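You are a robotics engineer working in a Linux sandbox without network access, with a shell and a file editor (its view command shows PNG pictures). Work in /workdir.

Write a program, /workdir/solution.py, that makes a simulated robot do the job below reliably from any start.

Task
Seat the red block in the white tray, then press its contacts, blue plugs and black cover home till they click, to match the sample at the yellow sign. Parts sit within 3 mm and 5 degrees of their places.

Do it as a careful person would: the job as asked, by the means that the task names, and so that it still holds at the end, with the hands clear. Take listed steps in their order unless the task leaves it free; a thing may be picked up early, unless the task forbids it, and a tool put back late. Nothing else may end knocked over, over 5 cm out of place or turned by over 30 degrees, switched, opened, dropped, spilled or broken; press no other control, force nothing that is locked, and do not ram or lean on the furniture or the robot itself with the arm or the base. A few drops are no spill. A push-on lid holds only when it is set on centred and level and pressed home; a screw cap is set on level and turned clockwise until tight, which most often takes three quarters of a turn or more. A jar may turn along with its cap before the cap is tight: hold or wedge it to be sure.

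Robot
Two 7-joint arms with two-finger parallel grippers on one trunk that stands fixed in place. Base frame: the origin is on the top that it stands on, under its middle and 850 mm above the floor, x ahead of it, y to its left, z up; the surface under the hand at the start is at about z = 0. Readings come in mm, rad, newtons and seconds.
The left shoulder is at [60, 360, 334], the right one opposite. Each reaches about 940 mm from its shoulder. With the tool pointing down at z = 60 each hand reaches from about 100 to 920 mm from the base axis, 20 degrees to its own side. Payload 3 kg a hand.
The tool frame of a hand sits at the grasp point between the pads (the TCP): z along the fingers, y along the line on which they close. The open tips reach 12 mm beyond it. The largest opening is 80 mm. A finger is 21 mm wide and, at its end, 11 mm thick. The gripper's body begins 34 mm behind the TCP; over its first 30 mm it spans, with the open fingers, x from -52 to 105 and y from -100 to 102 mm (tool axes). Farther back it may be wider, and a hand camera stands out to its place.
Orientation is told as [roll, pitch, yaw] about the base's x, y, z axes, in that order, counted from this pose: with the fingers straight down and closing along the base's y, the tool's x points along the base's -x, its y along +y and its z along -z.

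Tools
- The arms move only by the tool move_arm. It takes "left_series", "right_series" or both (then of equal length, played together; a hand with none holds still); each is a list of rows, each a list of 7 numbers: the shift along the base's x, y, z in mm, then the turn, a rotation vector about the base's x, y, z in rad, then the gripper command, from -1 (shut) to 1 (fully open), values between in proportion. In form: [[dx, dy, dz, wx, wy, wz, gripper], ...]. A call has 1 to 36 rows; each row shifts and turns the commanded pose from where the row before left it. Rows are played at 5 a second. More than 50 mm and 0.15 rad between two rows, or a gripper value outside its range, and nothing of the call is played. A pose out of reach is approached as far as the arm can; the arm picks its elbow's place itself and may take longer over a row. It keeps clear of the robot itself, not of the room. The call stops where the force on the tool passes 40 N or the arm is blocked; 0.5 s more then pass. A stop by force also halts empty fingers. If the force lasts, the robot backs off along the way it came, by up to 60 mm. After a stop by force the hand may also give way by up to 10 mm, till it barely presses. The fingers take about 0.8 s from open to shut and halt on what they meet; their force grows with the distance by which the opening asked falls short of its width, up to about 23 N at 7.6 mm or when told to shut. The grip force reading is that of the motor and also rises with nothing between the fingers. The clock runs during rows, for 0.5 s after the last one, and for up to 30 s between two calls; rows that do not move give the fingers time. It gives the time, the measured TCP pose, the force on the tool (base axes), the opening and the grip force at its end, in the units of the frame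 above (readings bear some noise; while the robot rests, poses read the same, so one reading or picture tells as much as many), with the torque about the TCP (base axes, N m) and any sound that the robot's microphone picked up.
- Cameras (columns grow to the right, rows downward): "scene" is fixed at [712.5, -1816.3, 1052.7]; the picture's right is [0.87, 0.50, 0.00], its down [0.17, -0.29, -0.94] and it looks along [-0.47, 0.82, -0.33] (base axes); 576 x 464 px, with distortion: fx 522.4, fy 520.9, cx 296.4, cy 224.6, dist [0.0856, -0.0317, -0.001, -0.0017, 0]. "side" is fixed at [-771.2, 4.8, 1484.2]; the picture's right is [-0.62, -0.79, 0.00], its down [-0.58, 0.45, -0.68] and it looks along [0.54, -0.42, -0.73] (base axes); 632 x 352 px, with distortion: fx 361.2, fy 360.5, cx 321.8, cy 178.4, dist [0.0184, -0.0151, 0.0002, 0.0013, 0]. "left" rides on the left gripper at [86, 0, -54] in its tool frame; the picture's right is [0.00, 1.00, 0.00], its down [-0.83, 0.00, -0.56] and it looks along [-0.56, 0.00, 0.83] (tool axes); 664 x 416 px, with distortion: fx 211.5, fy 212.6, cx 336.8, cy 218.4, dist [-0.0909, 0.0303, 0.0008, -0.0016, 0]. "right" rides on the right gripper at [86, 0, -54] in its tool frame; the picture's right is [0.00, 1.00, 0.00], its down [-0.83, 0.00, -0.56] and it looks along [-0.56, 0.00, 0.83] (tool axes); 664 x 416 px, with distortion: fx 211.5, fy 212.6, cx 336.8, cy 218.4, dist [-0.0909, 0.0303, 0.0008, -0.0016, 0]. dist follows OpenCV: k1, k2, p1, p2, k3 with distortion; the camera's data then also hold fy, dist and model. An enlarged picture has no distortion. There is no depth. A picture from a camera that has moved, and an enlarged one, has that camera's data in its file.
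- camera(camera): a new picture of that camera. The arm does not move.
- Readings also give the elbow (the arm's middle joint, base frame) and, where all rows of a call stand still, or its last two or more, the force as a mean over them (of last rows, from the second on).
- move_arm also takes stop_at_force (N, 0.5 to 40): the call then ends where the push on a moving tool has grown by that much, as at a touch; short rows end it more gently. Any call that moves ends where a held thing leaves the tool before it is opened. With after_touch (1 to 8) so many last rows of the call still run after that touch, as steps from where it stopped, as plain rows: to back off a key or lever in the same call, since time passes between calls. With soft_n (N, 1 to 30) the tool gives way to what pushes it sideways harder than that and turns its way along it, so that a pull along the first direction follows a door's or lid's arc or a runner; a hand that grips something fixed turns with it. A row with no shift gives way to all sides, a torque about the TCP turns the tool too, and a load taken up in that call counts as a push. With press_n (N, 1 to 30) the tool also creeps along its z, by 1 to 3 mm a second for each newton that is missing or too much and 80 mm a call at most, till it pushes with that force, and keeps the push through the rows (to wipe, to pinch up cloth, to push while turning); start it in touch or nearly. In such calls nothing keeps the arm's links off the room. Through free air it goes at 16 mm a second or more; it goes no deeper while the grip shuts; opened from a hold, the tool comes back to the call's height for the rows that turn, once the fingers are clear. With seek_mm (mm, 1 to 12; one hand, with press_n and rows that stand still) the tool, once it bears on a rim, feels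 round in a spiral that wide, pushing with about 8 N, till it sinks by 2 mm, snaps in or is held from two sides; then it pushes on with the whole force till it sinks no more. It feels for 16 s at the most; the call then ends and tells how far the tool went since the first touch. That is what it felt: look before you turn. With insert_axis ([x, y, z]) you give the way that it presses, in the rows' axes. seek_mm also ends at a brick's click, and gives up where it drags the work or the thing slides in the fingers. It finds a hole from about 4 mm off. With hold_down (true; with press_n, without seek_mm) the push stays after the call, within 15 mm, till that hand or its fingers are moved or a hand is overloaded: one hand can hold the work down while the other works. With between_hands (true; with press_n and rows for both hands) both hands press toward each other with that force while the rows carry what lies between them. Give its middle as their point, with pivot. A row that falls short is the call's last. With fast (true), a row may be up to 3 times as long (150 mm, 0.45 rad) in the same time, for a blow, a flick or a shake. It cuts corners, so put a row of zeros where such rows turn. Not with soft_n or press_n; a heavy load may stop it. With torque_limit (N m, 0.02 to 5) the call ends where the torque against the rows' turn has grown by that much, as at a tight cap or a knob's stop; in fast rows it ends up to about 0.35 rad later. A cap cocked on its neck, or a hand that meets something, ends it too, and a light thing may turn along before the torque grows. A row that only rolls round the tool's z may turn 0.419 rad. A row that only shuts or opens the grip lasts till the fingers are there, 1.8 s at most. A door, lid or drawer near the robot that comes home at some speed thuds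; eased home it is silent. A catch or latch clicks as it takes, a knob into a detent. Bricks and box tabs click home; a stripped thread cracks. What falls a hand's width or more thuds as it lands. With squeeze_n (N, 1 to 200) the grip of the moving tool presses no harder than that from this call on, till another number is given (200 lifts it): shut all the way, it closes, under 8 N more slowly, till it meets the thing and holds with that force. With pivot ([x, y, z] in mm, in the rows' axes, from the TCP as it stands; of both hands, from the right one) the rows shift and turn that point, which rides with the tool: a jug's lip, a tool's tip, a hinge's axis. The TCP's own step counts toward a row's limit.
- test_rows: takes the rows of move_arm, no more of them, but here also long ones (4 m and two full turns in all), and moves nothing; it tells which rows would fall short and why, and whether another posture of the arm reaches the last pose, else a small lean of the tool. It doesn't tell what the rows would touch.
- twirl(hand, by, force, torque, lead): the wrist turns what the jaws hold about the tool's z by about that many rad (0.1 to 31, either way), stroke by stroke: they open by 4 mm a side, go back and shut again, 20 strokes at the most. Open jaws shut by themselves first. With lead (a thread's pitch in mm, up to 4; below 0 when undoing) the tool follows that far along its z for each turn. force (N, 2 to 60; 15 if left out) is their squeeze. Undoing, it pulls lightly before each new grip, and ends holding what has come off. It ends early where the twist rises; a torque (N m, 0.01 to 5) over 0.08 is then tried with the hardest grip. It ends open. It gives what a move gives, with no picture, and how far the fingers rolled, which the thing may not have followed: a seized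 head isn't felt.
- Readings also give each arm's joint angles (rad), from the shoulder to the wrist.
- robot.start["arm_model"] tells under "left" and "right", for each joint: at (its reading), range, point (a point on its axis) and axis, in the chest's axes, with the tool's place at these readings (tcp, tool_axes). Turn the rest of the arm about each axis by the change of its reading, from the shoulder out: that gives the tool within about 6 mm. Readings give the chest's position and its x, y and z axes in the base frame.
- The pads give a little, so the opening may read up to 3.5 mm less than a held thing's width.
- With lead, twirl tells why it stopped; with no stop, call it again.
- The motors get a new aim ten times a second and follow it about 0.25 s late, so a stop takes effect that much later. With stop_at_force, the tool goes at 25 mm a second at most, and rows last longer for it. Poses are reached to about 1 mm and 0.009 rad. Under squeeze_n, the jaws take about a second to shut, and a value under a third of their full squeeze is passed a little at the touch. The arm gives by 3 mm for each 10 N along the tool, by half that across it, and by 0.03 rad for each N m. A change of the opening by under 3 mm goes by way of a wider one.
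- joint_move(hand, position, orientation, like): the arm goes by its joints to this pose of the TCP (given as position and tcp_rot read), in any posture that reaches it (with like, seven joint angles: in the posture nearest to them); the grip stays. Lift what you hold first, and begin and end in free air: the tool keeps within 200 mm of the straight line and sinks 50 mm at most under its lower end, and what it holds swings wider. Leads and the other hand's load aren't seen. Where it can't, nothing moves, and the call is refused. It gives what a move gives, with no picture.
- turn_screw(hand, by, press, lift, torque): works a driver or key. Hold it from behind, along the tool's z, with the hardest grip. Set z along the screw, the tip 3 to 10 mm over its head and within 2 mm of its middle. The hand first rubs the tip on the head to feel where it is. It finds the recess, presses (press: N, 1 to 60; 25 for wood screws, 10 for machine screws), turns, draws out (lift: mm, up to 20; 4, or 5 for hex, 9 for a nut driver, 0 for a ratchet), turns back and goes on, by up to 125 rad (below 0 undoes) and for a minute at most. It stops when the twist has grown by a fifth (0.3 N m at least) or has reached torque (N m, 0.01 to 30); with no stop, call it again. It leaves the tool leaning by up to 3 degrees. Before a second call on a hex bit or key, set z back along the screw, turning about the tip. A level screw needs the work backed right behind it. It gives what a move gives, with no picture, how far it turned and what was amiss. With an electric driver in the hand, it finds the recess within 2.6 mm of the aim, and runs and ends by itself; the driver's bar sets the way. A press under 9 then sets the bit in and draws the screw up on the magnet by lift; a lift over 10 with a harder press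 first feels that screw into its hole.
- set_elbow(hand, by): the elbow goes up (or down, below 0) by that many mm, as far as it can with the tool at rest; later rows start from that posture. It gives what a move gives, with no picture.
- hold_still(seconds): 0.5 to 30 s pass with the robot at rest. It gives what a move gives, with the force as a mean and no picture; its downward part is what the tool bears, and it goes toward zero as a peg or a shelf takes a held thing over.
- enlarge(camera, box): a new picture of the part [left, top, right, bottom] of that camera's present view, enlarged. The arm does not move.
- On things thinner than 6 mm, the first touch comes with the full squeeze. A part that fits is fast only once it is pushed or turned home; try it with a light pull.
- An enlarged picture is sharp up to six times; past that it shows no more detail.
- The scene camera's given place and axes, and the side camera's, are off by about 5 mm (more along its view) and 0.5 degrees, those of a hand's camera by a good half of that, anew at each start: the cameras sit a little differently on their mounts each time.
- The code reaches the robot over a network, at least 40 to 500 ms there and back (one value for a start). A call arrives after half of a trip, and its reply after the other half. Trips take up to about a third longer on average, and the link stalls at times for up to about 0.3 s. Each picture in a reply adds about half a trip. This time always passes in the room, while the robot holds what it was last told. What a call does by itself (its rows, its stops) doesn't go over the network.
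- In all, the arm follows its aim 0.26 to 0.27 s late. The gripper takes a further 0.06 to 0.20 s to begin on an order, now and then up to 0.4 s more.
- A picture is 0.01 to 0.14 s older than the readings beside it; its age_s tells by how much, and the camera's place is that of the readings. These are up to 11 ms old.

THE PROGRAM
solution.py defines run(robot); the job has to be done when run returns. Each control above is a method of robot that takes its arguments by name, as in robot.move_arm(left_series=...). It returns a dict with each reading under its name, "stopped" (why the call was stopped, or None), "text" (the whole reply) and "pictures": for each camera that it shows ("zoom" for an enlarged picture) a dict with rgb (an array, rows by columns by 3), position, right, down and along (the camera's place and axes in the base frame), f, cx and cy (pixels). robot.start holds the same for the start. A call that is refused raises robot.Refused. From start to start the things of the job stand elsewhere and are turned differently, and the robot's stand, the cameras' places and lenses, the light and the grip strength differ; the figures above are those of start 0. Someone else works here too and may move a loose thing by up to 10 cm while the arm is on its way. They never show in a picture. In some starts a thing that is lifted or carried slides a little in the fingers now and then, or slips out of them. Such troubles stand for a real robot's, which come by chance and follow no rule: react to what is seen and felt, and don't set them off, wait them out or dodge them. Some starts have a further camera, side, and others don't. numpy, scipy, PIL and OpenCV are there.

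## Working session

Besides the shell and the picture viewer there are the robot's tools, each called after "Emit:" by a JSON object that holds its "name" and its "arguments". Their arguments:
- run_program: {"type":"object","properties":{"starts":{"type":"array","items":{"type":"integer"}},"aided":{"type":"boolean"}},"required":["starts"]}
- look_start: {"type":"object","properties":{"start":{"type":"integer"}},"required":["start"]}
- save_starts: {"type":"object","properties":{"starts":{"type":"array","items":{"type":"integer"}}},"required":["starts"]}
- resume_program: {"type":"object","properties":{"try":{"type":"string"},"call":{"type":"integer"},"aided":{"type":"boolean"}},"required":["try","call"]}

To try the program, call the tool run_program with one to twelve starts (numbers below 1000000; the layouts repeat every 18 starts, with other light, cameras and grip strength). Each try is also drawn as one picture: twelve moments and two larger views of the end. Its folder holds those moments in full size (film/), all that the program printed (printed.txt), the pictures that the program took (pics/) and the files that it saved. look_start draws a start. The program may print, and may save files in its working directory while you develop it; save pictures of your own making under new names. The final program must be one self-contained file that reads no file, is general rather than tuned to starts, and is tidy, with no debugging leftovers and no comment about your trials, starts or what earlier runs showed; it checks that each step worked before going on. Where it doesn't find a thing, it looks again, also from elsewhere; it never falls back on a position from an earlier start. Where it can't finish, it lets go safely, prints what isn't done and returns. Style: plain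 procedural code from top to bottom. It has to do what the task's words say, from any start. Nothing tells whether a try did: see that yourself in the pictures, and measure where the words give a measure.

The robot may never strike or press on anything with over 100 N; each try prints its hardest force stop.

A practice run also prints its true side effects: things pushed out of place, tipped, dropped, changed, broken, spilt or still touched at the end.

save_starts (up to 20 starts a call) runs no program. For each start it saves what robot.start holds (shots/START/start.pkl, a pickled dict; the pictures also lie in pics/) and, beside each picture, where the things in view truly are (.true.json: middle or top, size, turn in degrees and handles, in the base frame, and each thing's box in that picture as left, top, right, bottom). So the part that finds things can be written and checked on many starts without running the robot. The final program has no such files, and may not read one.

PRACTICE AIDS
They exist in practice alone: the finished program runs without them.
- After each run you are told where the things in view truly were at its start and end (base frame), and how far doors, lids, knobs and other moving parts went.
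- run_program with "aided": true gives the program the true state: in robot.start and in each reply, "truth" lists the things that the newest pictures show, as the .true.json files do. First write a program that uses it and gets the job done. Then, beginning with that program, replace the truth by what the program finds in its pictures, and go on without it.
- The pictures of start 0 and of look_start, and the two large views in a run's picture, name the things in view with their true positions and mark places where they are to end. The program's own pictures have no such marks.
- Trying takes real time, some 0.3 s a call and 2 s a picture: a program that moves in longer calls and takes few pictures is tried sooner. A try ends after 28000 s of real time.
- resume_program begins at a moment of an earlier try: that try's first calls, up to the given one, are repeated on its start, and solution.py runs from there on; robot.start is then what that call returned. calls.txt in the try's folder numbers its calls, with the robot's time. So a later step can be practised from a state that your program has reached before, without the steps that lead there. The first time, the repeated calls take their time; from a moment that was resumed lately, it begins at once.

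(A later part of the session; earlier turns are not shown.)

```bash
cd /workdir && wc -l src/*.py dbg.py && cat mk.sh && cat src/a_head.py src/d_motion.py
```

```text
  197 src/a_head.py
  265 src/b_vision.py
  106 src/c_pins.py
  207 src/d_motion.py
  271 src/e_look.py
  452 src/f_skills.py
   66 dbg.py
 1564 total
#!/bin/bash
cd /workdir; cat src/*.py > final.py; cat final.py dbg.py > solution.py; python3 -m pyflakes final.py 2>/dev/null; python3 -c "exec(open('final.py').read())"; wc -l final.py
"""Assemble the connector: block into the tray, then contacts, plugs and cover, as in the sample.

Units are mm and degrees. A pose is a pair (position, rotation matrix). A box is a pair
(pose, half sizes). Things are found by matching their edges in the hand cameras' pictures.
"""
import heapq
import itertools
from types import SimpleNamespace

import cv2
import numpy as np
from scipy import fft, ndimage
from scipy.optimize import least_squares
from scipy.spatial.transform import Rotation

EX, EY, EZ = np.eye(3)
ORIGIN = (np.zeros(3), np.eye(3))
TABLE = ((np.array([0.0, 0.0, -25.0]), np.eye(3)), np.array([2000.0, 2000.0, 25.0]))
CLUTTER = ((np.array([0.0, 0.0, 19.0]), np.eye(3)), TABLE[1])
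BOX_SIGNS = np.array([[x, y, z] for x in (-1, 1) for y in (-1, 1) for z in (-1, 1)])
BOX_EDGES = [(a, a | bit) for a in range(8) for bit in (1, 2, 4) if not a & bit]
TOOL_DOWN = np.diag([-1.0, 1.0, -1.0])
SHOULDER = {"left": np.array([60.0, 360.0, 334.0]), "right": np.array([60.0, -360.0, 334.0])}
EASY_YAW = {"left": -45.0, "right": 45.0}
OTHER = {"left": "right", "right": "left"}
REST = {"left": (350.0, 580.0, 400.0), "right": (350.0, -580.0, 400.0)}
MEETING = (460.0, 0.0, 230.0)
PALM_BALLS = np.array([[0, 53, -80.0], [0, -53, -80.0], [0, 0, -105.0]])
BALL_RADIUS = 57.5
HOVER_HEIGHT = 62.0
SURE = 0.33

# The parts, each in its own frame: origin under its middle, yellow key dot towards -x, -y.
SIZE = {"tray": (140, 84, 24), "sample": (140, 84, 24), "block": (104, 50, 24),
        "cover": (111, 50, 20), "rack": (256, 30, 20)}
HOLES = np.array([[x, y, 24.0] for y in (-12.5, 12.5) for x in (-37.5, -12.5, 12.5, 37.5)])
TRAY_MARKS = np.array([[-58, -32, 24.0], [-61, 33, 24.15], [61, 33, 24.15], [61, -33, 24.15]])
KEY_DOT = {"tray": TRAY_MARKS[0], "sample": TRAY_MARKS[0], "block": np.array([-45.6, -17.0, 24.0])}
RACK_HOLES = np.array([[x, 0, 4.0] for x in range(-112, 113, 32)])
POCKET_FLOOR = 15.0
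COVER_SEAT = 30.0
TIP_RADIUS, SHANK, SHANK_RADIUS, COLLAR_TOP, COLLAR_RADIUS = 2.5, 16.0, 3.4, 18.6, 5.9
PIN_LENGTH = {"silver": 42.0, "gold": 42.0, "blue": 38.0}
PIN_RADIUS = {"silver": 4.0, "gold": 3.0, "blue": 4.0}
FINGERTIPS_AT = {"block": 10.5, "cover": 5.0, "silver": 22.0, "gold": 22.0, "blue": 21.5}


# ---------------------------------------------------------------- geometry

def unit(v):
    return v / np.maximum(np.linalg.norm(v, axis=-1, keepdims=True), 1e-9)


def turn(yaw, pitch=0.0):
    return Rotation.from_euler("ZY", [yaw, pitch], degrees=True).as_matrix()


def heading(v):
    return np.degrees(np.arctan2(v[1], v[0]))


def wrap(angle):
    return (angle + 180.0) % 360.0 - 180.0


def angle_between(a, b):
    return np.degrees(np.arccos(np.clip(unit(a) @ unit(b), -1, 1)))


def swing(a, b):
    """The smallest rotation that takes the direction a to b."""
    return Rotation.from_rotvec(unit(np.cross(a, b)) * angle_between(a, b), degrees=True).as_matrix()


def flat_pose(x, y, z, yaw):
    return np.array([x, y, z], float), turn(yaw)


def place(pose, points):
    return np.asarray(points, float) @ pose[1].T + pose[0]


def local(pose, points):
    return (np.asarray(points, float) - pose[0]) @ pose[1]


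def compose(a, b):
    return place(a, b[0]), a[1] @ b[1]


def inverse(pose):
    return -pose[0] @ pose[1], pose[1].T


def shifted(pose, by):
    return pose[0] + by, pose[1]


def blend(a, b, share):
    by = Rotation.from_matrix(b[1] @ a[1].T).as_rotvec()
    return a[0] + share * (b[0] - a[0]), Rotation.from_rotvec(share * by).as_matrix() @ a[1]


def tilt(pose):
    return angle_between(pose[1][:, 2], EZ)


def box(pose, low, high):
    low, high = np.array(low, float), np.array(high, float)
    return (place(pose, (low + high) / 2), pose[1]), (high - low) / 2


def corners(body, margin=0.0):
    return place(body[0], BOX_SIGNS * (body[1] + margin))


def distance_to(bodies, points):
    """The distance of each point from the nearest box, below zero inside one."""
    nearest = np.full(np.shape(points)[:-1], np.inf)
    for pose, half in bodies:
        out = np.abs(local(pose, points)) - half
        gap = np.linalg.norm(np.maximum(out, 0), axis=-1) + np.minimum(out.max(-1), 0)
        nearest = np.minimum(nearest, gap)
    return nearest


def blocked(bodies, eye, points):
    """Tells for each point whether a box lies between it and the eye."""
    hit = np.zeros(points.shape[:-1], bool)
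    for pose, half in bodies:
        start, way = local(pose, eye), (points - eye) @ pose[1] + 1e-9
        a, b = (-half - start) / way, (half - start) / way
        enter, leave = np.minimum(a, b).max(-1), np.maximum(a, b).min(-1)
        hit |= (enter < leave) & (enter < 1) & (leave > 0)
    return hit


def finger_boxes(tool, opening):
    bodies = []
    for side in (-1, 1):
        for inner, outer, front, back in ((0, 11.5, 12, -9), (6, 18, -9, -16), (6, 26, -16, -36)):
            y = sorted([side * (opening / 2 + inner), side * (opening / 2 + outer)])
            bodies.append(box(tool, (-10.5, y[0], back), (10.5, y[1], front)))
    return bodies


def palm_boxes(tool):
    return [box(tool, (low, -side, back), (high, side, front)) for low, high, side, back, front in (
        (-32, 32, 104, -104, -33), (-53, 110, 19, -104, -43), (-50, 50, 50, -200, -102), (-75, 0, 75, -145, -104))]


def trunk_boxes():
    return [box(ORIGIN, (-60, -60, 0), (60, 60, 330))] + [
        box((SHOULDER[hand] * [1, 1, 0], np.eye(3)), (-150, -75, 0), (72, 75, 140)) for hand in SHOULDER]


def thing_boxes(name, pose):
    if name in PIN_LENGTH:
        top = PIN_LENGTH[name]
        return [box(pose, (-r, -r, low), (r, r, high)) for r, low, high in (
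            (3.0, 0, SHANK), (5.2, SHANK, COLLAR_TOP), (0.87 * PIN_RADIUS[name], COLLAR_TOP, top - 2), (1.5, top - 2, top))]
    x, y, z = SIZE[name]
    bodies = [box(pose, (-x / 2, -y / 2, 0), (x / 2, y / 2, z))]
    if name == "sample":
        bodies += [box(pose, (-56, -25, 0), (56, 25, 50)), box(pose, (-42, -17, 0), (42, 17, 65)),
                   box(pose, (-67, 42, 0), (67, 46, 125))]
    return bodies


def boxes_of(things):
    return [body for name, pose in things for body in thing_boxes(name, pose)]


def edge_points(bodies, spacing):
    points = []
    for body in bodies:
        ends = corners(body)
        for a, b in BOX_EDGES:
            points.append(np.linspace(ends[a], ends[b], 2 + int(np.linalg.norm(ends[b] - ends[a]) / spacing)))
    return np.concatenate(points)


def shape_of(bodies, spacing, balls=PALM_BALLS[:0]):
    """Boxes and balls, ready for measuring gaps: the boxes, and points with their radii."""
    points = edge_points(bodies, spacing)
    return bodies, np.vstack([points, balls]), np.r_[np.zeros(len(points)), np.full(len(balls), BALL_RADIUS)]


def gap(shape, pose, obstacles):
    """The least distance between the obstacles and a shape that is given in the frame of this pose."""
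    bodies, points, radii = shape[0], place(pose, shape[1]), shape[2]
    low, high = (points - radii[:, None]).min(0) - 40, (points + radii[:, None]).max(0) + 40
    near = [b for b in obstacles if (np.abs(b[0][0] - (low + high) / 2) < (high - low) / 2 + np.abs(b[0][1]) @ b[1]).all()]
    if not near:
        return 40.0
    tips = local(pose, np.concatenate([corners(b) for b in near]))
    return min(40.0, (distance_to(near, points) - radii).min(), distance_to(bodies, tips).min())


# ---------------------------------------------------------------- moving

class Trouble(Exception):
    """A step did not work out."""


def note(cell, reply):
    cell.now.update({key: value for key, value in reply.items() if key != "pictures"})
    cell.clicks += reply["text"].count("snap")
    return reply


def tool_pose(cell, hand):
    rotation = Rotation.from_euler("xyz", cell.now[hand + "_tcp_rot"]).as_matrix() @ TOOL_DOWN
    return np.array(cell.now[hand + "_position"], float), rotation


def tool_at(position, yaw, pitch=0.0):
    return np.array(position, float), turn(yaw, pitch) @ TOOL_DOWN


def at_height(pose, z):
    return shifted(pose, max(z - pose[0][2], 0.0) * EZ)


def to_polar(hand, pose):
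    """A tool pose as seen from the shoulder: radius, bearing, height, lean (two numbers), twist of the wrist."""
    way = pose[0] - SHOULDER[hand]
    rotation = turn(-heading(way)) @ pose[1] @ TOOL_DOWN
    lean = swing(EZ, rotation[:, 2])
    twist = wrap(heading((lean.T @ rotation)[:, 0]) - EASY_YAW[hand])
    return np.array([np.hypot(*way[:2]), heading(way), way[2], *Rotation.from_matrix(lean).as_rotvec(degrees=True)[:2], twist])


def from_polar(hand, polar):
    radius, bearing, height, lean_x, lean_y, twist = polar
    lean = Rotation.from_rotvec([lean_x, lean_y, 0], degrees=True).as_matrix()
    return (SHOULDER[hand] + turn(bearing) @ [radius, 0, height],
            turn(bearing) @ lean @ turn(twist + EASY_YAW[hand]) @ TOOL_DOWN)


def strain(hand, pose):
    """How near a pose is to the limits of the elbow and the wrist; above 1 it is beyond them."""
    _, bearing, _, lean_x, _, twist = polar = to_polar(hand, pose)
    inward = from_polar(hand, np.r_[polar[:5], -EASY_YAW[hand]])[1][:, 0]
    wrist = pose[0] - 210 * pose[1][:, 2] + 88 * inward
    stretch = np.linalg.norm(wrist - SHOULDER[hand])
    return max(abs(stretch - 450) / 245, (abs(twist) + 0.5 * abs(lean_x)) / 155)


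def glide(hand, start, goal, step=44.0):
    """The poses after the start on the way to the goal, on an arc about the shoulder."""
    a, b = to_polar(hand, start), to_polar(hand, goal)
    by = b - a
    length = np.linalg.norm([by[0], np.radians(by[1]) * max(a[0], b[0]), by[2]])
    swept = np.hypot(by[1] + by[5], np.hypot(by[3], by[4]) + 0.5 * abs(by[1]) * (np.abs([a[3:5], b[3:5]]).max() > 5))
    count = int(np.ceil(max(length / step, swept / 7.5, 1e-3)))
    return [from_polar(hand, a + t * by) for t in np.linspace(0, 1, count + 1)[1:]]


def rows_for(cell, hand, poses):
    grip = cell.opening[hand] / 40.0 - 1.0
    return [[*map(float, b[0] - a[0]), *map(float, Rotation.from_matrix(b[1] @ a[1].T).as_rotvec()), float(grip)]
            for a, b in zip([cell.aimed[hand]] + poses, poses)]


def play(cell, hand, poses, **options):
    """Moves through these poses and tells whether the move was stopped.

    The arm's play is mostly random, so the next move makes up for only a part of what this one missed.
    """
    rows = rows_for(cell, hand, poses)
    for first in range(0, len(rows), 36):
        stopped = note(cell, cell.robot.move_arm(**{hand + "_series": rows[first:first + 36]}, **options))["stopped"]
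        if stopped:
            break
    tool = tool_pose(cell, hand)
    missed = stopped or "press_n" in options or np.linalg.norm(tool[0] - poses[-1][0]) > 4 or angle_between(tool[1][:, 0], poses[-1][1][:, 0]) > 2
    cell.aimed[hand] = tool if missed else blend(poses[-1], tool, 0.4)
    if hand in cell.load and cell.now[hand + "_width"] < cell.load[hand].width - 2.5:
        cell.lost = load_pose(cell, hand)[0]
        del cell.load[hand]
        raise Trouble("it slipped out of the fingers")
    return bool(stopped)


def move(cell, hand, goal, step=44.0, **options):
    return play(cell, hand, glide(hand, cell.aimed[hand], goal, step), **options)


def nudge(cell, hand, by, step=44.0, **options):
    return move(cell, hand, shifted(cell.aimed[hand], by), step, **options)


def set_fingers(cell, hand, opening):
    cell.opening[hand] = min(opening, 80.0)
    play(cell, hand, [cell.aimed[hand]])
    return cell.now[hand + "_width"]


def load_pose(cell, hand):
    return compose(tool_pose(cell, hand), cell.load[hand].pose)


def obstacles(cell, but=None, least=0.15):
    things = list(cell.parts.items()) + [pin[:2] for pin in cell.pins if pin[2] > least] + seated_pins(cell)
    return boxes_of([thing for thing in things if thing[1] is not but])


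def seated_pins(cell):
    return [(kind, hole_pose(cell, hole, -SHANK)) for hole, kind in cell.seated.items()]


def hole_pose(cell, hole, height):
    return compose(cell.parts["block"], (HOLES[hole] + height * EZ, np.eye(3)))


def load_boxes(cell, hand, tool):
    return thing_boxes(cell.load[hand].name, compose(tool, cell.load[hand].pose)) if hand in cell.load else []


def hand_shape(cell, hand):
    bodies = finger_boxes(ORIGIN, max(cell.opening[hand], cell.now[hand + "_width"])) + palm_boxes(ORIGIN)
    load = load_boxes(cell, hand, ORIGIN)
    return shape_of(bodies + load + [(shifted(pose, 8 * EZ), half) for pose, half in load], 12.0, PALM_BALLS)


def route(cell, hand, goal):
    """The lowest way up, across and down to the goal that keeps the hand and its load clear of all things."""
    start, shape = cell.aimed[hand], hand_shape(cell, hand)
    things = obstacles(cell) + [CLUTTER]
    for z in np.arange(min(start[0][2], goal[0][2]), 450, 8.0):
        up, over = at_height(start, z), at_height(goal, z)
        if all(gap(shape, pose, things) > 12 for pose in [up] + glide(hand, up, over, 16.0)[::-1]):
            break
    poses = glide(hand, start, up) + [up] if up[0][2] > start[0][2] else []
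    poses += glide(hand, up, over)
    return poses + [over] + glide(hand, over, goal) if over[0][2] > goal[0][2] else poses


def way_to(cell, hand, goal, then=()):
    """The route to the goal, or None unless it and the poses that are to follow are in reach."""
    if max(strain(hand, pose) for pose in (goal, *then)) > 1:
        return None
    poses = route(cell, hand, goal)
    trial = poses + [pose for a, b in zip((goal, *then), then) for pose in glide(hand, a, b)]
    rows = rows_for(cell, hand, trial[::-1][::len(trial) // 36 + 1][::-1])
    return None if "fall short" in cell.robot.test_rows(**{hand + "_series": rows})["text"] else poses


def raise_elbow(cell, hand, allowed):
    """Brings the elbow back up when it has swung out to one side by more than is allowed."""
    side = unit(np.cross(EZ, place(tool_pose(cell, hand), -210 * EZ) - SHOULDER[hand]))
    if abs((cell.now[hand + "_elbow"] - SHOULDER[hand]) @ side) > allowed:
        note(cell, cell.robot.set_elbow(hand=hand, by=150))


def travel(cell, hand, goal, then=()):
    """Goes to the goal if it can, and tells whether it did."""
    poses = way_to(cell, hand, goal, then)
    if poses is None:
        return False
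    shape, things = hand_shape(cell, hand), obstacles(cell)
    tight = len(poses) > 1 and gap(shape, goal, things) < 10
    while tight and len(poses) > 1 and gap(shape, poses[-1], things) < 10:
        del poses[-1]
    if play(cell, hand, poses) or tight and move(cell, hand, goal, 8.0, stop_at_force=6.0):
        raise Trouble("the arm was stopped on its way")
    raise_elbow(cell, hand, 120)
    return np.linalg.norm(tool_pose(cell, hand)[0] - goal[0]) < 15


def rest(cell, hand):
    """Takes the hand out of the way in short legs, so that the elbow never swings out towards the room."""
    goal = tool_at(REST[hand], heading(REST[hand] - SHOULDER[hand]) + EASY_YAW[hand])
    if np.linalg.norm(tool_pose(cell, hand)[0] - goal[0]) > 40:
        poses = route(cell, hand, goal)
        for first in range(0, len(poses), 5):
            raise_elbow(cell, hand, 50)
            if play(cell, hand, poses[first:first + 5]):
                raise Trouble("the arm was stopped on its way")


def ranked(cell, options, touching, room=0.8):
    """Of the options (cost, hand, tool pose, opening), those with room for the hand, the best first."""
    queue, fingers, palm = [], {}, shape_of(palm_boxes(ORIGIN), 8.0, PALM_BALLS)
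    sure, possible = obstacles(cell, touching, SURE) + [TABLE], obstacles(cell, touching)
    for index, (cost, hand, pose, opening) in enumerate(options):
        effort = max(strain(hand, pose), strain(hand, at_height(pose, 115.0)))
        turning = abs(to_polar(hand, pose)[5] - to_polar(hand, tool_pose(cell, hand))[5])
        if effort < 1:
            heapq.heappush(queue, (cost + 3 * effort ** 4 + turning / 120 + 3 * (hand != cell.hand), index, False))
    refused = []
    while queue:
        cost, index, measured = heapq.heappop(queue)
        _, hand, pose, opening = options[index]
        if not measured:
            if opening not in fingers:
                fingers[opening] = shape_of(finger_boxes(ORIGIN, opening), 4.0)
            if gap(palm, pose, sure) > 1.5 and gap(fingers[opening], pose, sure) > room:
                tips, body = gap(fingers[opening], pose, possible), gap(palm, pose, possible)
                heapq.heappush(queue, (cost + 0.6 * max(0, 8 - tips) + 0.3 * max(0, 12 - body) + 4 * (min(tips, body) < room), index, True))
        elif not any(other == hand and np.abs(pose[1] - rotation).max() < 0.19 for other, rotation in refused):
            yield hand, pose, opening
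            refused.append((hand, pose[1]))
```

```bash
cd /workdir && cat src/f_skills.py
```

```text
# ---------------------------------------------------------------- picking up

def tip_depth(pitch):
    """How far below the TCP the lowest corner of the fingers lies."""
    return 12.0 * np.cos(np.radians(pitch)) + 10.5 * abs(np.sin(np.radians(pitch)))


def upright(pose, point, share=1.0):
    """The pose after it has been turned about one of its points towards the vertical."""
    rotation = blend(pose, (pose[0], swing(pose[1][:, 2], EZ) @ pose[1]), share)[1]
    return place(pose, point) - rotation @ point, rotation


def part_grasps(name, pose):
    shares = (0, 0.5, 1) if tilt(pose) > 4 else (0,)
    for share, lift, yaw, x, pitch, opening in itertools.product(
            shares, (0, 4.5), (0, 180), (0, -12, 12, -24, 24, -33, 33, -42, 42), (0, -15, 15, -28, 28), (68, 58)):
        frame = upright(pose, np.array([x, 0, 17.0]), share)
        tool = compose(frame, tool_at((x, 0, FINGERTIPS_AT[name] + lift + tip_depth(pitch)), yaw, pitch))
        askew = abs(90 - angle_between(tool[1][:, 1], pose[1][:, 2]))
        if askew < 13 and angle_between(tool[1][:, 2], -pose[1][:, 2]) < 30:
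            yield abs(x) / 8 + max(pitch / 3, -pitch / 5) + (opening < 60) + 3 * share + lift / 2 + askew / 5, tool, opening


def pin_grasps(kind, pose):
    if tilt(pose) > 45:
        spot = place(pose, [0, 0, 4.0])
        for opening in (24, 16, 11):
            yield 8 - opening / 3, tool_at([*spot[:2], max(13.3, spot[2] + 7)], heading(pose[1][:, 2])), opening
        return
    frame = pose if tilt(pose) > 3 else upright(pose, np.array([0, 0, 26.0]))
    for yaw, pitch, opening in itertools.product(range(0, 360, 15), range(-36, 37, 12), (22, 14)):
        tool = compose(frame, tool_at((0, 0, FINGERTIPS_AT[kind] + tip_depth(pitch)), yaw, pitch))
        yield abs(pitch) / 8 + 1.5 * (opening < 20), tool, opening


def later_strain(cell, hand, name, held):
    """The cost of setting the block into the tray when it is held like this."""
    if name != "block":
        return 0.0
    effort = strain(hand, compose(shifted(cell.parts["tray"], POCKET_FLOOR * EZ), inverse(held)))
    return 3 * effort ** 4 + 50 * (effort > 0.97)


def repeats(cell, hand, tool):
    """How often a grip like this one has been tried before."""
    return sum(other == hand and np.linalg.norm(pose[0] - tool[0]) < 15 and np.abs(pose[1] - tool[1]).max() < 0.3
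               for other, pose in cell.grips)


def hover_over(cell, name, pose):
    """Brings the handiest hand just above a thing, and gives that hand and its pose for the grip."""
    options = [(cost + later_strain(cell, hand, name, compose(inverse(tool), pose)) + 4 * repeats(cell, hand, tool), hand, tool, opening)
               for cost, tool, opening in (pin_grasps if name in PIN_LENGTH else part_grasps)(name, pose) for hand in SHOULDER]
    for hand, tool, opening in ranked(cell, options, pose):
        use_hand(cell, hand)
        cell.opening[hand] = opening
        back = -tool[1][:, 2] if name in SIZE else EZ if tilt(pose) > 45 else pose[1][:, 2]
        if travel(cell, hand, at_height(shifted(tool, 29 * back), HOVER_HEIGHT), [tool]):
            cell.grips.append((hand, tool))
            return hand, tool
    raise Trouble("there is no room to take it")


def take(cell, name, pose, pics):
    """Grips a thing that these pictures show, after a last look at it, and gives the hand that holds it."""
    hand, tool = hover_over(cell, name, pose)
    cell.pins = [pin for pin in cell.pins if pin[1] is not pose]
    cell.parts.pop(name, None)
    model, bodies = model_of(name), thing_boxes(name, pose)
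    last = photograph(cell, hand, np.concatenate([corners(body, 8.0) for body in bodies]))
    found = fit(pics + [last], model, pose, (1.5, 1.5, 1, 2, 2, 0.01 if name in PIN_LENGTH else 2), (1.5, 1, 0.7))
    if quality([last], model, fit([last], model, found, (1, 1, 0.01, 0.01, 0.01, 0.01), (1, 0.7))) < 0.25:
        cell.lost = pose[0]
        raise Trouble("it is no longer where it was")
    tool = shifted(tool, (middle(name, found) - middle(name, pose)) * [1, 1, 0])
    move(cell, hand, tool, 8.0, stop_at_force=4.0)
    if tool_pose(cell, hand)[0][2] > tool[0][2] + 3:
        cell.lost = pose[0]
        raise Trouble("the fingers did not get down to it")
    if name in PIN_LENGTH and tilt(found) < 3:
        found = upright(found, np.array([0, 0, 21.0]))
    close_on(cell, hand, name, found, found[0])
    return hand


def close_on(cell, hand, name, pose, home):
    """Shuts the fingers on a thing and notes how the pads have lined it up between them."""
    position, rotation = compose(inverse(tool_pose(cell, hand)), pose)
    if name in PIN_LENGTH:
        side = unit(EY - rotation[1, 2] * rotation[:, 2])
        rotation = np.stack([np.cross(side, rotation[:, 2]), side, rotation[:, 2]], axis=1)
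        width = 2 * (SHANK_RADIUS if rotation[2, 2] > -0.5 else PIN_RADIUS[name])
    else:
        width = SIZE[name][1]
    opening, measured = cell.opening[hand], set_fingers(cell, hand, 0.0)
    if not width - 3.5 < measured < width + 1.5:
        set_fingers(cell, hand, opening)
        cell.lost = home
        raise Trouble("the fingers did not close on it")
    lined = swing(rotation[:, 1], np.sign(rotation[1, 1]) * EY)
    cell.load[hand] = SimpleNamespace(name=name, pose=(lined @ position * [1, 0, 1], lined @ rotation), width=measured, home=home)


def release(cell, hand, by):
    set_fingers(cell, hand, cell.load.pop(hand).width + by)


def fetch_part(cell, name):
    for round_ in range(6):
        if name not in cell.parts:
            search(cell, round_)
            continue
        expected = cell.parts[name]
        pics = inspect(cell, place(expected, [0, 0, SIZE[name][2] + 2]), around(expected, 72, 62, 0, 40))
        spread = (5, 5, 0.5, 0.01, 0.01, 5) if tilt(expected) < 1 and abs(expected[0][2]) < 3 else (5, 5, 3, 4, 4, 5)
        pose = best_part(pics, name, [expected], spread, ()) if pics else None
        if pose is None:
            cell.lost = cell.parts.pop(name)[0]
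        else:
            cell.parts[name] = pose
            note_pins(cell, pics, pose[0], 62, 8, SURE)
            return take(cell, name, pose, pics)
    raise Trouble("it was not found")


def appeal(cell, pin, kind):
    """How worthwhile it is to go and look at this possible pin."""
    tries = sum(np.linalg.norm(middle(*pin[:2]) - spot) < 10 for spot in cell.tried)
    return min(pin[2], 0.55) * 0.75 ** tries * (1.0 if pin[0] == kind else 0.3)


def fetch_pin(cell, kind):
    round_ = 0
    while round_ < 6:
        choice = [pin for pin in cell.pins if appeal(cell, pin, kind) > (0.2 if round_ < 2 else 0.12)]
        if not choice or cell.lost is not None:
            round_ += cell.lost is None
            search(cell, round_ - 1)
            continue
        expected = max(choice, key=lambda pin: appeal(cell, pin, kind))
        spot = middle(*expected[:2])
        cell.tried.append(spot)
        pics = inspect(cell, spot, around((spot, np.eye(3)), 42, 42, -spot[2], 46 - spot[2]))
        if pics:
            note_pins(cell, pics, spot, 40, 6, SURE if round_ < 2 else 0.26)
            for name, pose, _ in cell.pins:
                if name == kind and np.linalg.norm(middle(kind, pose) - spot) < 25:
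                    return take(cell, kind, pose, pics)
    raise Trouble("no more of them were found")


def measure_load(cell, hand):
    """Measures how the block or the cover has slid and turned between the pads, if its top is in good view."""
    load = cell.load[hand]
    model, top = model_of(load.name), SIZE[load.name][2]
    pic = dict(photograph(cell, hand, around(load_pose(cell, hand), 58, 27, top - 12, top)), load=[])
    held, grip, best = compose(pic["tool"], load.pose), inverse(load.pose)[0], 0.5
    for x, z, angle in sorted(itertools.product((0, -4, 4), (0, -3, -6, -9, -12, 3), range(-18, 19, 6)), key=np.linalg.norm):
        pose = compose(held, (grip - turn(0, angle) @ grip + [x, 0, z], turn(0, angle)))
        pose = fit([pic], model, pose, (2, 0.7, 3, 1, 4, 1), (2, 1.5, 1, 0.6, 0.4))
        score = quality([pic], model, pose) * (local(pose, pic["pose"][0])[2] > top + 30)
        if score > best:
            best, load.pose = score, compose(inverse(pic["tool"]), pose)
        if best > 0.65:
            break


def hand_over(cell, giver):
    """The hand that has taken a lying pin by its shank offers its head to the other hand."""
    taker, load, side = OTHER[giver], cell.load[giver], 1 if giver == "right" else -1
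    if taker not in cell.correction:
        use_hand(cell, taker)
    rest(cell, taker)
    if not travel(cell, giver, tool_at(MEETING, 90 * side, -45)):
        raise Trouble("the hands could not meet")
    pin, facing = load_pose(cell, giver), tool_at(MEETING, -90 * side, -45)[1]
    cell.opening[taker] = 22.0

    def grip_pose(back):
        return place(pin, [0, 0, FINGERTIPS_AT[load.name] + 12 + back]), swing(-facing[:, 2], pin[1][:, 2]) @ facing

    if not travel(cell, taker, grip_pose(130), [grip_pose(0)]):
        raise Trouble("the hands could not meet")
    pics = []
    for back, aside in ((70, 50), (45, 0)):
        move(cell, taker, shifted(grip_pose(back), aside * EX))
        pics.append(photograph(cell, taker, around(pin, 25, 25, -5, 50)))
    screens = finger_boxes(tool_pose(cell, giver), load.width)
    pin = fit(pics, model_of(load.name), pin, (3, 3, 3, 6, 6, 0.01), (4, 3, 2, 1, 0.7), screens)
    try:
        if move(cell, taker, grip_pose(0), 8.0, stop_at_force=4.0):
            raise Trouble("the hands touched each other")
        close_on(cell, taker, load.name, pin, load.home)
    except Trouble:
        move(cell, taker, grip_pose(130))
        raise
    release(cell, giver, 12.0)
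    nudge(cell, giver, -90 * tool_pose(cell, giver)[1][:, 2])
    use_hand(cell, taker)
    return taker


# ---------------------------------------------------------------- assembling

def holder(cell):
    return next(iter(cell.load), None)


def aim(cell, hand, target):
    """The tool pose that brings the load to the target pose."""
    return compose(target, inverse(cell.load[hand].pose))


def lower(cell, hand, goal, step, force):
    """Lowers the tool towards the goal till it meets this force, and gives the height that is left."""
    move(cell, hand, shifted(goal, -0.4 * force * EZ * (force > 5)), step, stop_at_force=force)
    return tool_pose(cell, hand)[0][2] - goal[0][2]


def refit_base(cell, pic, name):
    """Measures the tray, or the block in it, once more."""
    screens, model = boxes_of(seated_pins(cell)), model_of(name)
    pose = fit([pic], model, cell.parts[name], (3, 3, 0.1, 0.01, 0.01, 2), (2.5, 1.5, 1, 0.6, 0.5), screens)
    if quality([pic], model, pose, screens) > 0.4:
        note_part(cell, name, pose)
    elif not cell.base_doubted:
        cell.base_doubted = True
        survey(cell)
        raise Trouble("the tray is no longer where it was")
    cell.base_doubted = False


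def bring_over(cell, hand, base, height, yaws):
    """Carries the block or the cover over its seat, measures both, and gives the pose of the seat."""
    use_hand(cell, hand)
    outline = model_of(base)(cell.parts[base], None)[0]
    options = [(0.0, hand, aim(cell, hand, compose(cell.parts[base], flat_pose(0, 0, height + 9, yaw))), 58) for yaw in yaws]
    for _, tool, _ in ranked(cell, options, cell.parts[base], -1.0):
        looks = [shifted(tool, turn(angle) @ [aside, 0, 60]) for aside in (30, 55, 80, 105) for angle in range(0, 360, 30)]
        looks.sort(key=lambda pose: -min(0.8, in_sight(cell, hand, pose, outline).mean()) + 0.2 * strain(hand, pose) ** 4
                   + np.linalg.norm(pose[0] - tool[0]) / 1000)
        if any(travel(cell, hand, pose, [shifted(tool, 40 * EZ), tool]) for pose in looks[:12]):
            break
    else:
        put_down(cell, hand)
        raise Trouble("its seat is out of reach with this grip")
    yaw = 180 * (compose(tool, cell.load[hand].pose)[1][:, 0] @ cell.parts[base][1][:, 0] < 0)
    refit_base(cell, photograph(cell, hand, around(cell.parts[base], 76, 48, 24, 24)), base)
    seat = compose(cell.parts[base], flat_pose(0, 0, height, yaw))
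    if not travel(cell, hand, aim(cell, hand, shifted(seat, 50 * EZ))):
        raise Trouble("the hand did not get there")
    measure_load(cell, hand)
    return seat


def feel_in(cell, hand, width, force):
    """Feels round for the opening with the load bearing on its rim, and pushes the load in."""
    play(cell, hand, [cell.aimed[hand]] * 2, press_n=force, seek_mm=width, insert_axis=[0.0, 0.0, -1.0])


def height_over(cell, hand, pose):
    return load_pose(cell, hand)[0][2] - pose[0][2]


def seat_block(cell):
    hand = holder(cell) or fetch_part(cell, "block")
    cell.vacated = cell.load[hand].home
    seat = bring_over(cell, hand, "tray", POCKET_FLOOR, [0])
    lower(cell, hand, aim(cell, hand, shifted(seat, 13 * EZ)), 8.0, 5.0)
    if all(lower(cell, hand, aim(cell, hand, seat), 2.0, force) > 3.5 for force in (7.0, 9.0)):
        feel_in(cell, hand, 3.0, 6.0)
    if height_over(cell, hand, seat) > 3.5:
        raise Trouble("it did not go into the pocket")
    release(cell, hand, 9.0)
    cell.parts["block"] = seat
    pics = inspect(cell, place(seat, [0, 0, 26]), around(seat, 76, 48, 9, 24))
    found = best_part(pics, "block", [seat], (3, 3, 3, 3, 3, 3), ()) if pics else None
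    if found is None or np.abs(place(found, HOLES) - place(seat, HOLES))[:, 2].max() > 2.5:
        cell.lost = cell.parts.pop("block")[0]
        raise Trouble("it does not sit flat in the tray")
    cell.joined = True
    note_part(cell, "block", flat_pose(*found[0][:2], seat[0][2], heading(found[1][:, 0])))


def clear_cover(cell):
    """Moves the cover to the place that the block has left, if the seated pins would be in the way of taking it."""
    later = SimpleNamespace(**dict(vars(cell), seated=dict(enumerate(cell.pattern))))
    if not holder(cell):
        pose = cell.parts.get("cover")
        if pose is None or any(ranked(SimpleNamespace(**dict(vars(later), pins=[])), [
                (cost, hand, tool, opening) for cost, tool, opening in part_grasps("cover", pose) if cost < 5 for hand in SHOULDER], pose)):
            return
    hand = holder(cell) or fetch_part(cell, "cover")
    cover, options = shape_of(thing_boxes("cover", ORIGIN), 6.0), []
    for x, y, yaw in itertools.product((0, -15, 15), (0, -15, 15), range(0, 360, 15)):
        goal = flat_pose(*cell.vacated[:2] + [x, y], 0, yaw)
        room = gap(cover, goal, obstacles(cell))
        if room > 5:
            options.append((np.hypot(x, y) / 10 + max(0, 25 - room) / 4, hand, aim(cell, hand, goal), 68))
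    found = any(travel(cell, hand, shifted(tool, 45 * EZ), [tool]) for _, tool, _ in ranked(later, options, None))
    if found:
        cell.parts["cover"] = set_down(cell, hand)
    else:
        put_down(cell, hand)


def line_up_pin(cell, hand, hole):
    """Brings the pin over its hole, measures the block, and gives the tool's pose with the pin seated."""
    use_hand(cell, hand)
    seat = hole_pose(cell, hole, -SHANK)
    options = [(0.0, hand, aim(cell, hand, compose(seat, flat_pose(0, 0, 0, yaw))), 13) for yaw in range(0, 360, 15)]
    if not any(travel(cell, hand, shifted(tool, 56 * EZ), [tool]) for _, tool, _ in ranked(cell, options, cell.parts["block"], -1.5)):
        put_down(cell, hand)
        raise Trouble("its hole is out of reach with this grip")
    refit_base(cell, photograph(cell, hand, around(cell.parts["block"], 56, 29, 24, 24)), "block")
    return aim(cell, hand, (hole_pose(cell, hole, -SHANK)[0], upright(load_pose(cell, hand), np.zeros(3))[1]))


def press(cell, hand, top, opening, force):
    """Presses down with the fingertips at this pose, and gives the height at which they came to rest above it."""
    cell.opening[hand] = opening
    for tool in sorted((compose(top, tool_at(12 * EZ, yaw)) for yaw in (0, 180)), key=lambda pose: strain(hand, pose)):
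        if travel(cell, hand, shifted(tool, 25 * EZ), [tool]):
            height = lower(cell, hand, tool, 3.0, force)
            nudge(cell, hand, 35 * EZ)
            return height
    raise Trouble("it is out of reach for pressing")


def seat_pin(cell, hole, kind):
    if hole in cell.seated:
        return press_pin(cell, cell.hand, hole)
    hand = holder(cell) or fetch_pin(cell, kind)
    if cell.load[hand].pose[1][2, 2] > -0.5:
        hand = hand_over(cell, hand)
    tool, clicks = line_up_pin(cell, hand, hole), cell.clicks
    lower(cell, hand, shifted(tool, 22 * EZ), 8.0, 4.0)
    left = lower(cell, hand, shifted(tool, 9 * EZ), 2.0, 7.0) + 9
    if cell.clicks == clicks and left > SHANK - 3:
        feel_in(cell, hand, 5.0, 12.0)
        tool = cell.aimed[hand][0] * [1, 1, 0] + tool[0] * EZ, tool[1]
        left = cell.aimed[hand][0][2] - tool[0][2]
    if cell.clicks == clicks and left < SHANK - 3:
        left = lower(cell, hand, shifted(tool, -2 * EZ), 2.5, 16.0)
    if cell.clicks == clicks and left > 10:
        nudge(cell, hand, 40 * EZ)
        cell.misses += 1
        if cell.misses % 2 == 0:
            put_down(cell, hand)
        raise Trouble("it did not go into its hole")
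    release(cell, hand, 6.0)
    cell.seated[hole] = kind
    nudge(cell, hand, 40 * EZ)
    if cell.clicks == clicks:
        press_pin(cell, hand, hole)


def press_pin(cell, hand, hole):
    clicks = cell.clicks
    head = compose(hole_pose(cell, hole, PIN_LENGTH[cell.seated[hole]] - SHANK), flat_pose(0, 0, 0, 0))
    height = press(cell, hand, head, 0.0, 22.0)
    if height < -4:
        del cell.seated[hole]
        cell.lost = head[0]
        raise Trouble("it is not in its hole")
    if cell.clicks == clicks and height > 1.2:
        raise Trouble("it did not click home")


def seat_cover(cell):
    if not cell.covered:
        hand = holder(cell) or fetch_part(cell, "cover")
        seat = bring_over(cell, hand, "block", COVER_SEAT - POCKET_FLOOR, [0, 180])
        lower(cell, hand, aim(cell, hand, shifted(seat, 40 * EZ)), 8.0, 5.0)
        if lower(cell, hand, aim(cell, hand, shifted(seat, 10 * EZ)), 2.5, 4.0) > 8:
            nudge(cell, hand, 30 * EZ)
            raise Trouble("it did not go over the pins")
        release(cell, hand, 9.0)
        cell.parts["cover"], cell.covered = seat, True
        nudge(cell, hand, 35 * EZ)
    seat, clicks = cell.parts["cover"], cell.clicks
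    for x in (0, -30, 30):
        height = press(cell, cell.hand, compose(seat, flat_pose(x, 0, SIZE["cover"][2], 0)), 38.0, 30.0)
        if cell.clicks > clicks and height < 1.5:
            break
    pics = inspect(cell, place(seat, [0, 0, 22]), around(seat, 76, 48, -4, 37))
    found = best_part(pics, "cover", [seat], (3, 3, 3, 3, 3, 3), boxes_of(seated_pins(cell))) if pics else None
    if found is None or np.abs(place(found, HOLES) - place(seat, HOLES)).max() > 2.0:
        raise Trouble("it does not sit flat on the block")


def set_down(cell, hand):
    """Lowers the load till it touches, lets it go and gives its pose."""
    nudge(cell, hand, -(load_pose(cell, hand)[0][2] + 2) * EZ, 3.0, stop_at_force=3.5)
    pose = load_pose(cell, hand)
    release(cell, hand, 12.0)
    return pose


def put_down(cell, hand):
    """Sets the load down where it was taken from, or else where the hand is."""
    load, pose = cell.load[hand], load_pose(cell, hand)
    if load.pose[1][2, 2] > -0.5:
        goal = tool_at([*load.home[:2], HOVER_HEIGHT], heading(load.home - SHOULDER[hand]) + EASY_YAW[hand])
    else:
        goal = aim(cell, hand, (load.home + 15 * EZ, upright(pose, np.zeros(3))[1]))
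    travel(cell, hand, goal)
    cell.lost = set_down(cell, hand)[0]


# ---------------------------------------------------------------- the job

def persist(cell, what, step, *arguments):
    """Tries a step till it works, a few times at the most, and tells whether it did."""
    for _ in range(6):
        try:
            step(cell, *arguments)
            return True
        except (Trouble, cell.robot.Refused) as trouble:
            print(f"{what}: {trouble}")
    return False


def tidy_up(cell):
    for hand in list(cell.load):
        put_down(cell, hand)
    for hand in SHOULDER:
        rest(cell, hand)


def run(robot):
    cell = SimpleNamespace(
        robot=robot, now={}, aimed={}, opening={hand: 80.0 for hand in SHOULDER}, hand="right", load={}, clicks=0,
        mount={}, photos={hand: 0 for hand in SHOULDER}, correction={}, area=None, surveys=0, lost=None, tried=[], grips=[], misses=0,
        parts={}, pins=[], pattern=[], seated={}, joined=False, covered=False)
    note(cell, robot.start)
    for hand in SHOULDER:
        cell.aimed[hand] = tool_pose(cell, hand)
        note_mount(cell, hand, robot.start["pictures"][hand])
    steps = [("block", seat_block), ("cover", seat_cover)]
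    if all(persist(cell, "looking", step) for step in (get_bearings, survey, read_sample)):
        order = sorted(range(len(HOLES)), key=lambda hole: cell.pattern[hole] == "blue")
        steps[1:1] = [(f"{cell.pattern[hole]} pin {hole + 1}", seat_pin, hole, cell.pattern[hole]) for hole in order]
        while steps and persist(cell, *steps[0]):
            del steps[0]
    else:
        steps.insert(1, ("contacts and plugs",))
    persist(cell, "clearing the hands", tidy_up)
    print("Not done: " + ", ".join(step[0] for step in steps) if steps else "Done.")
```

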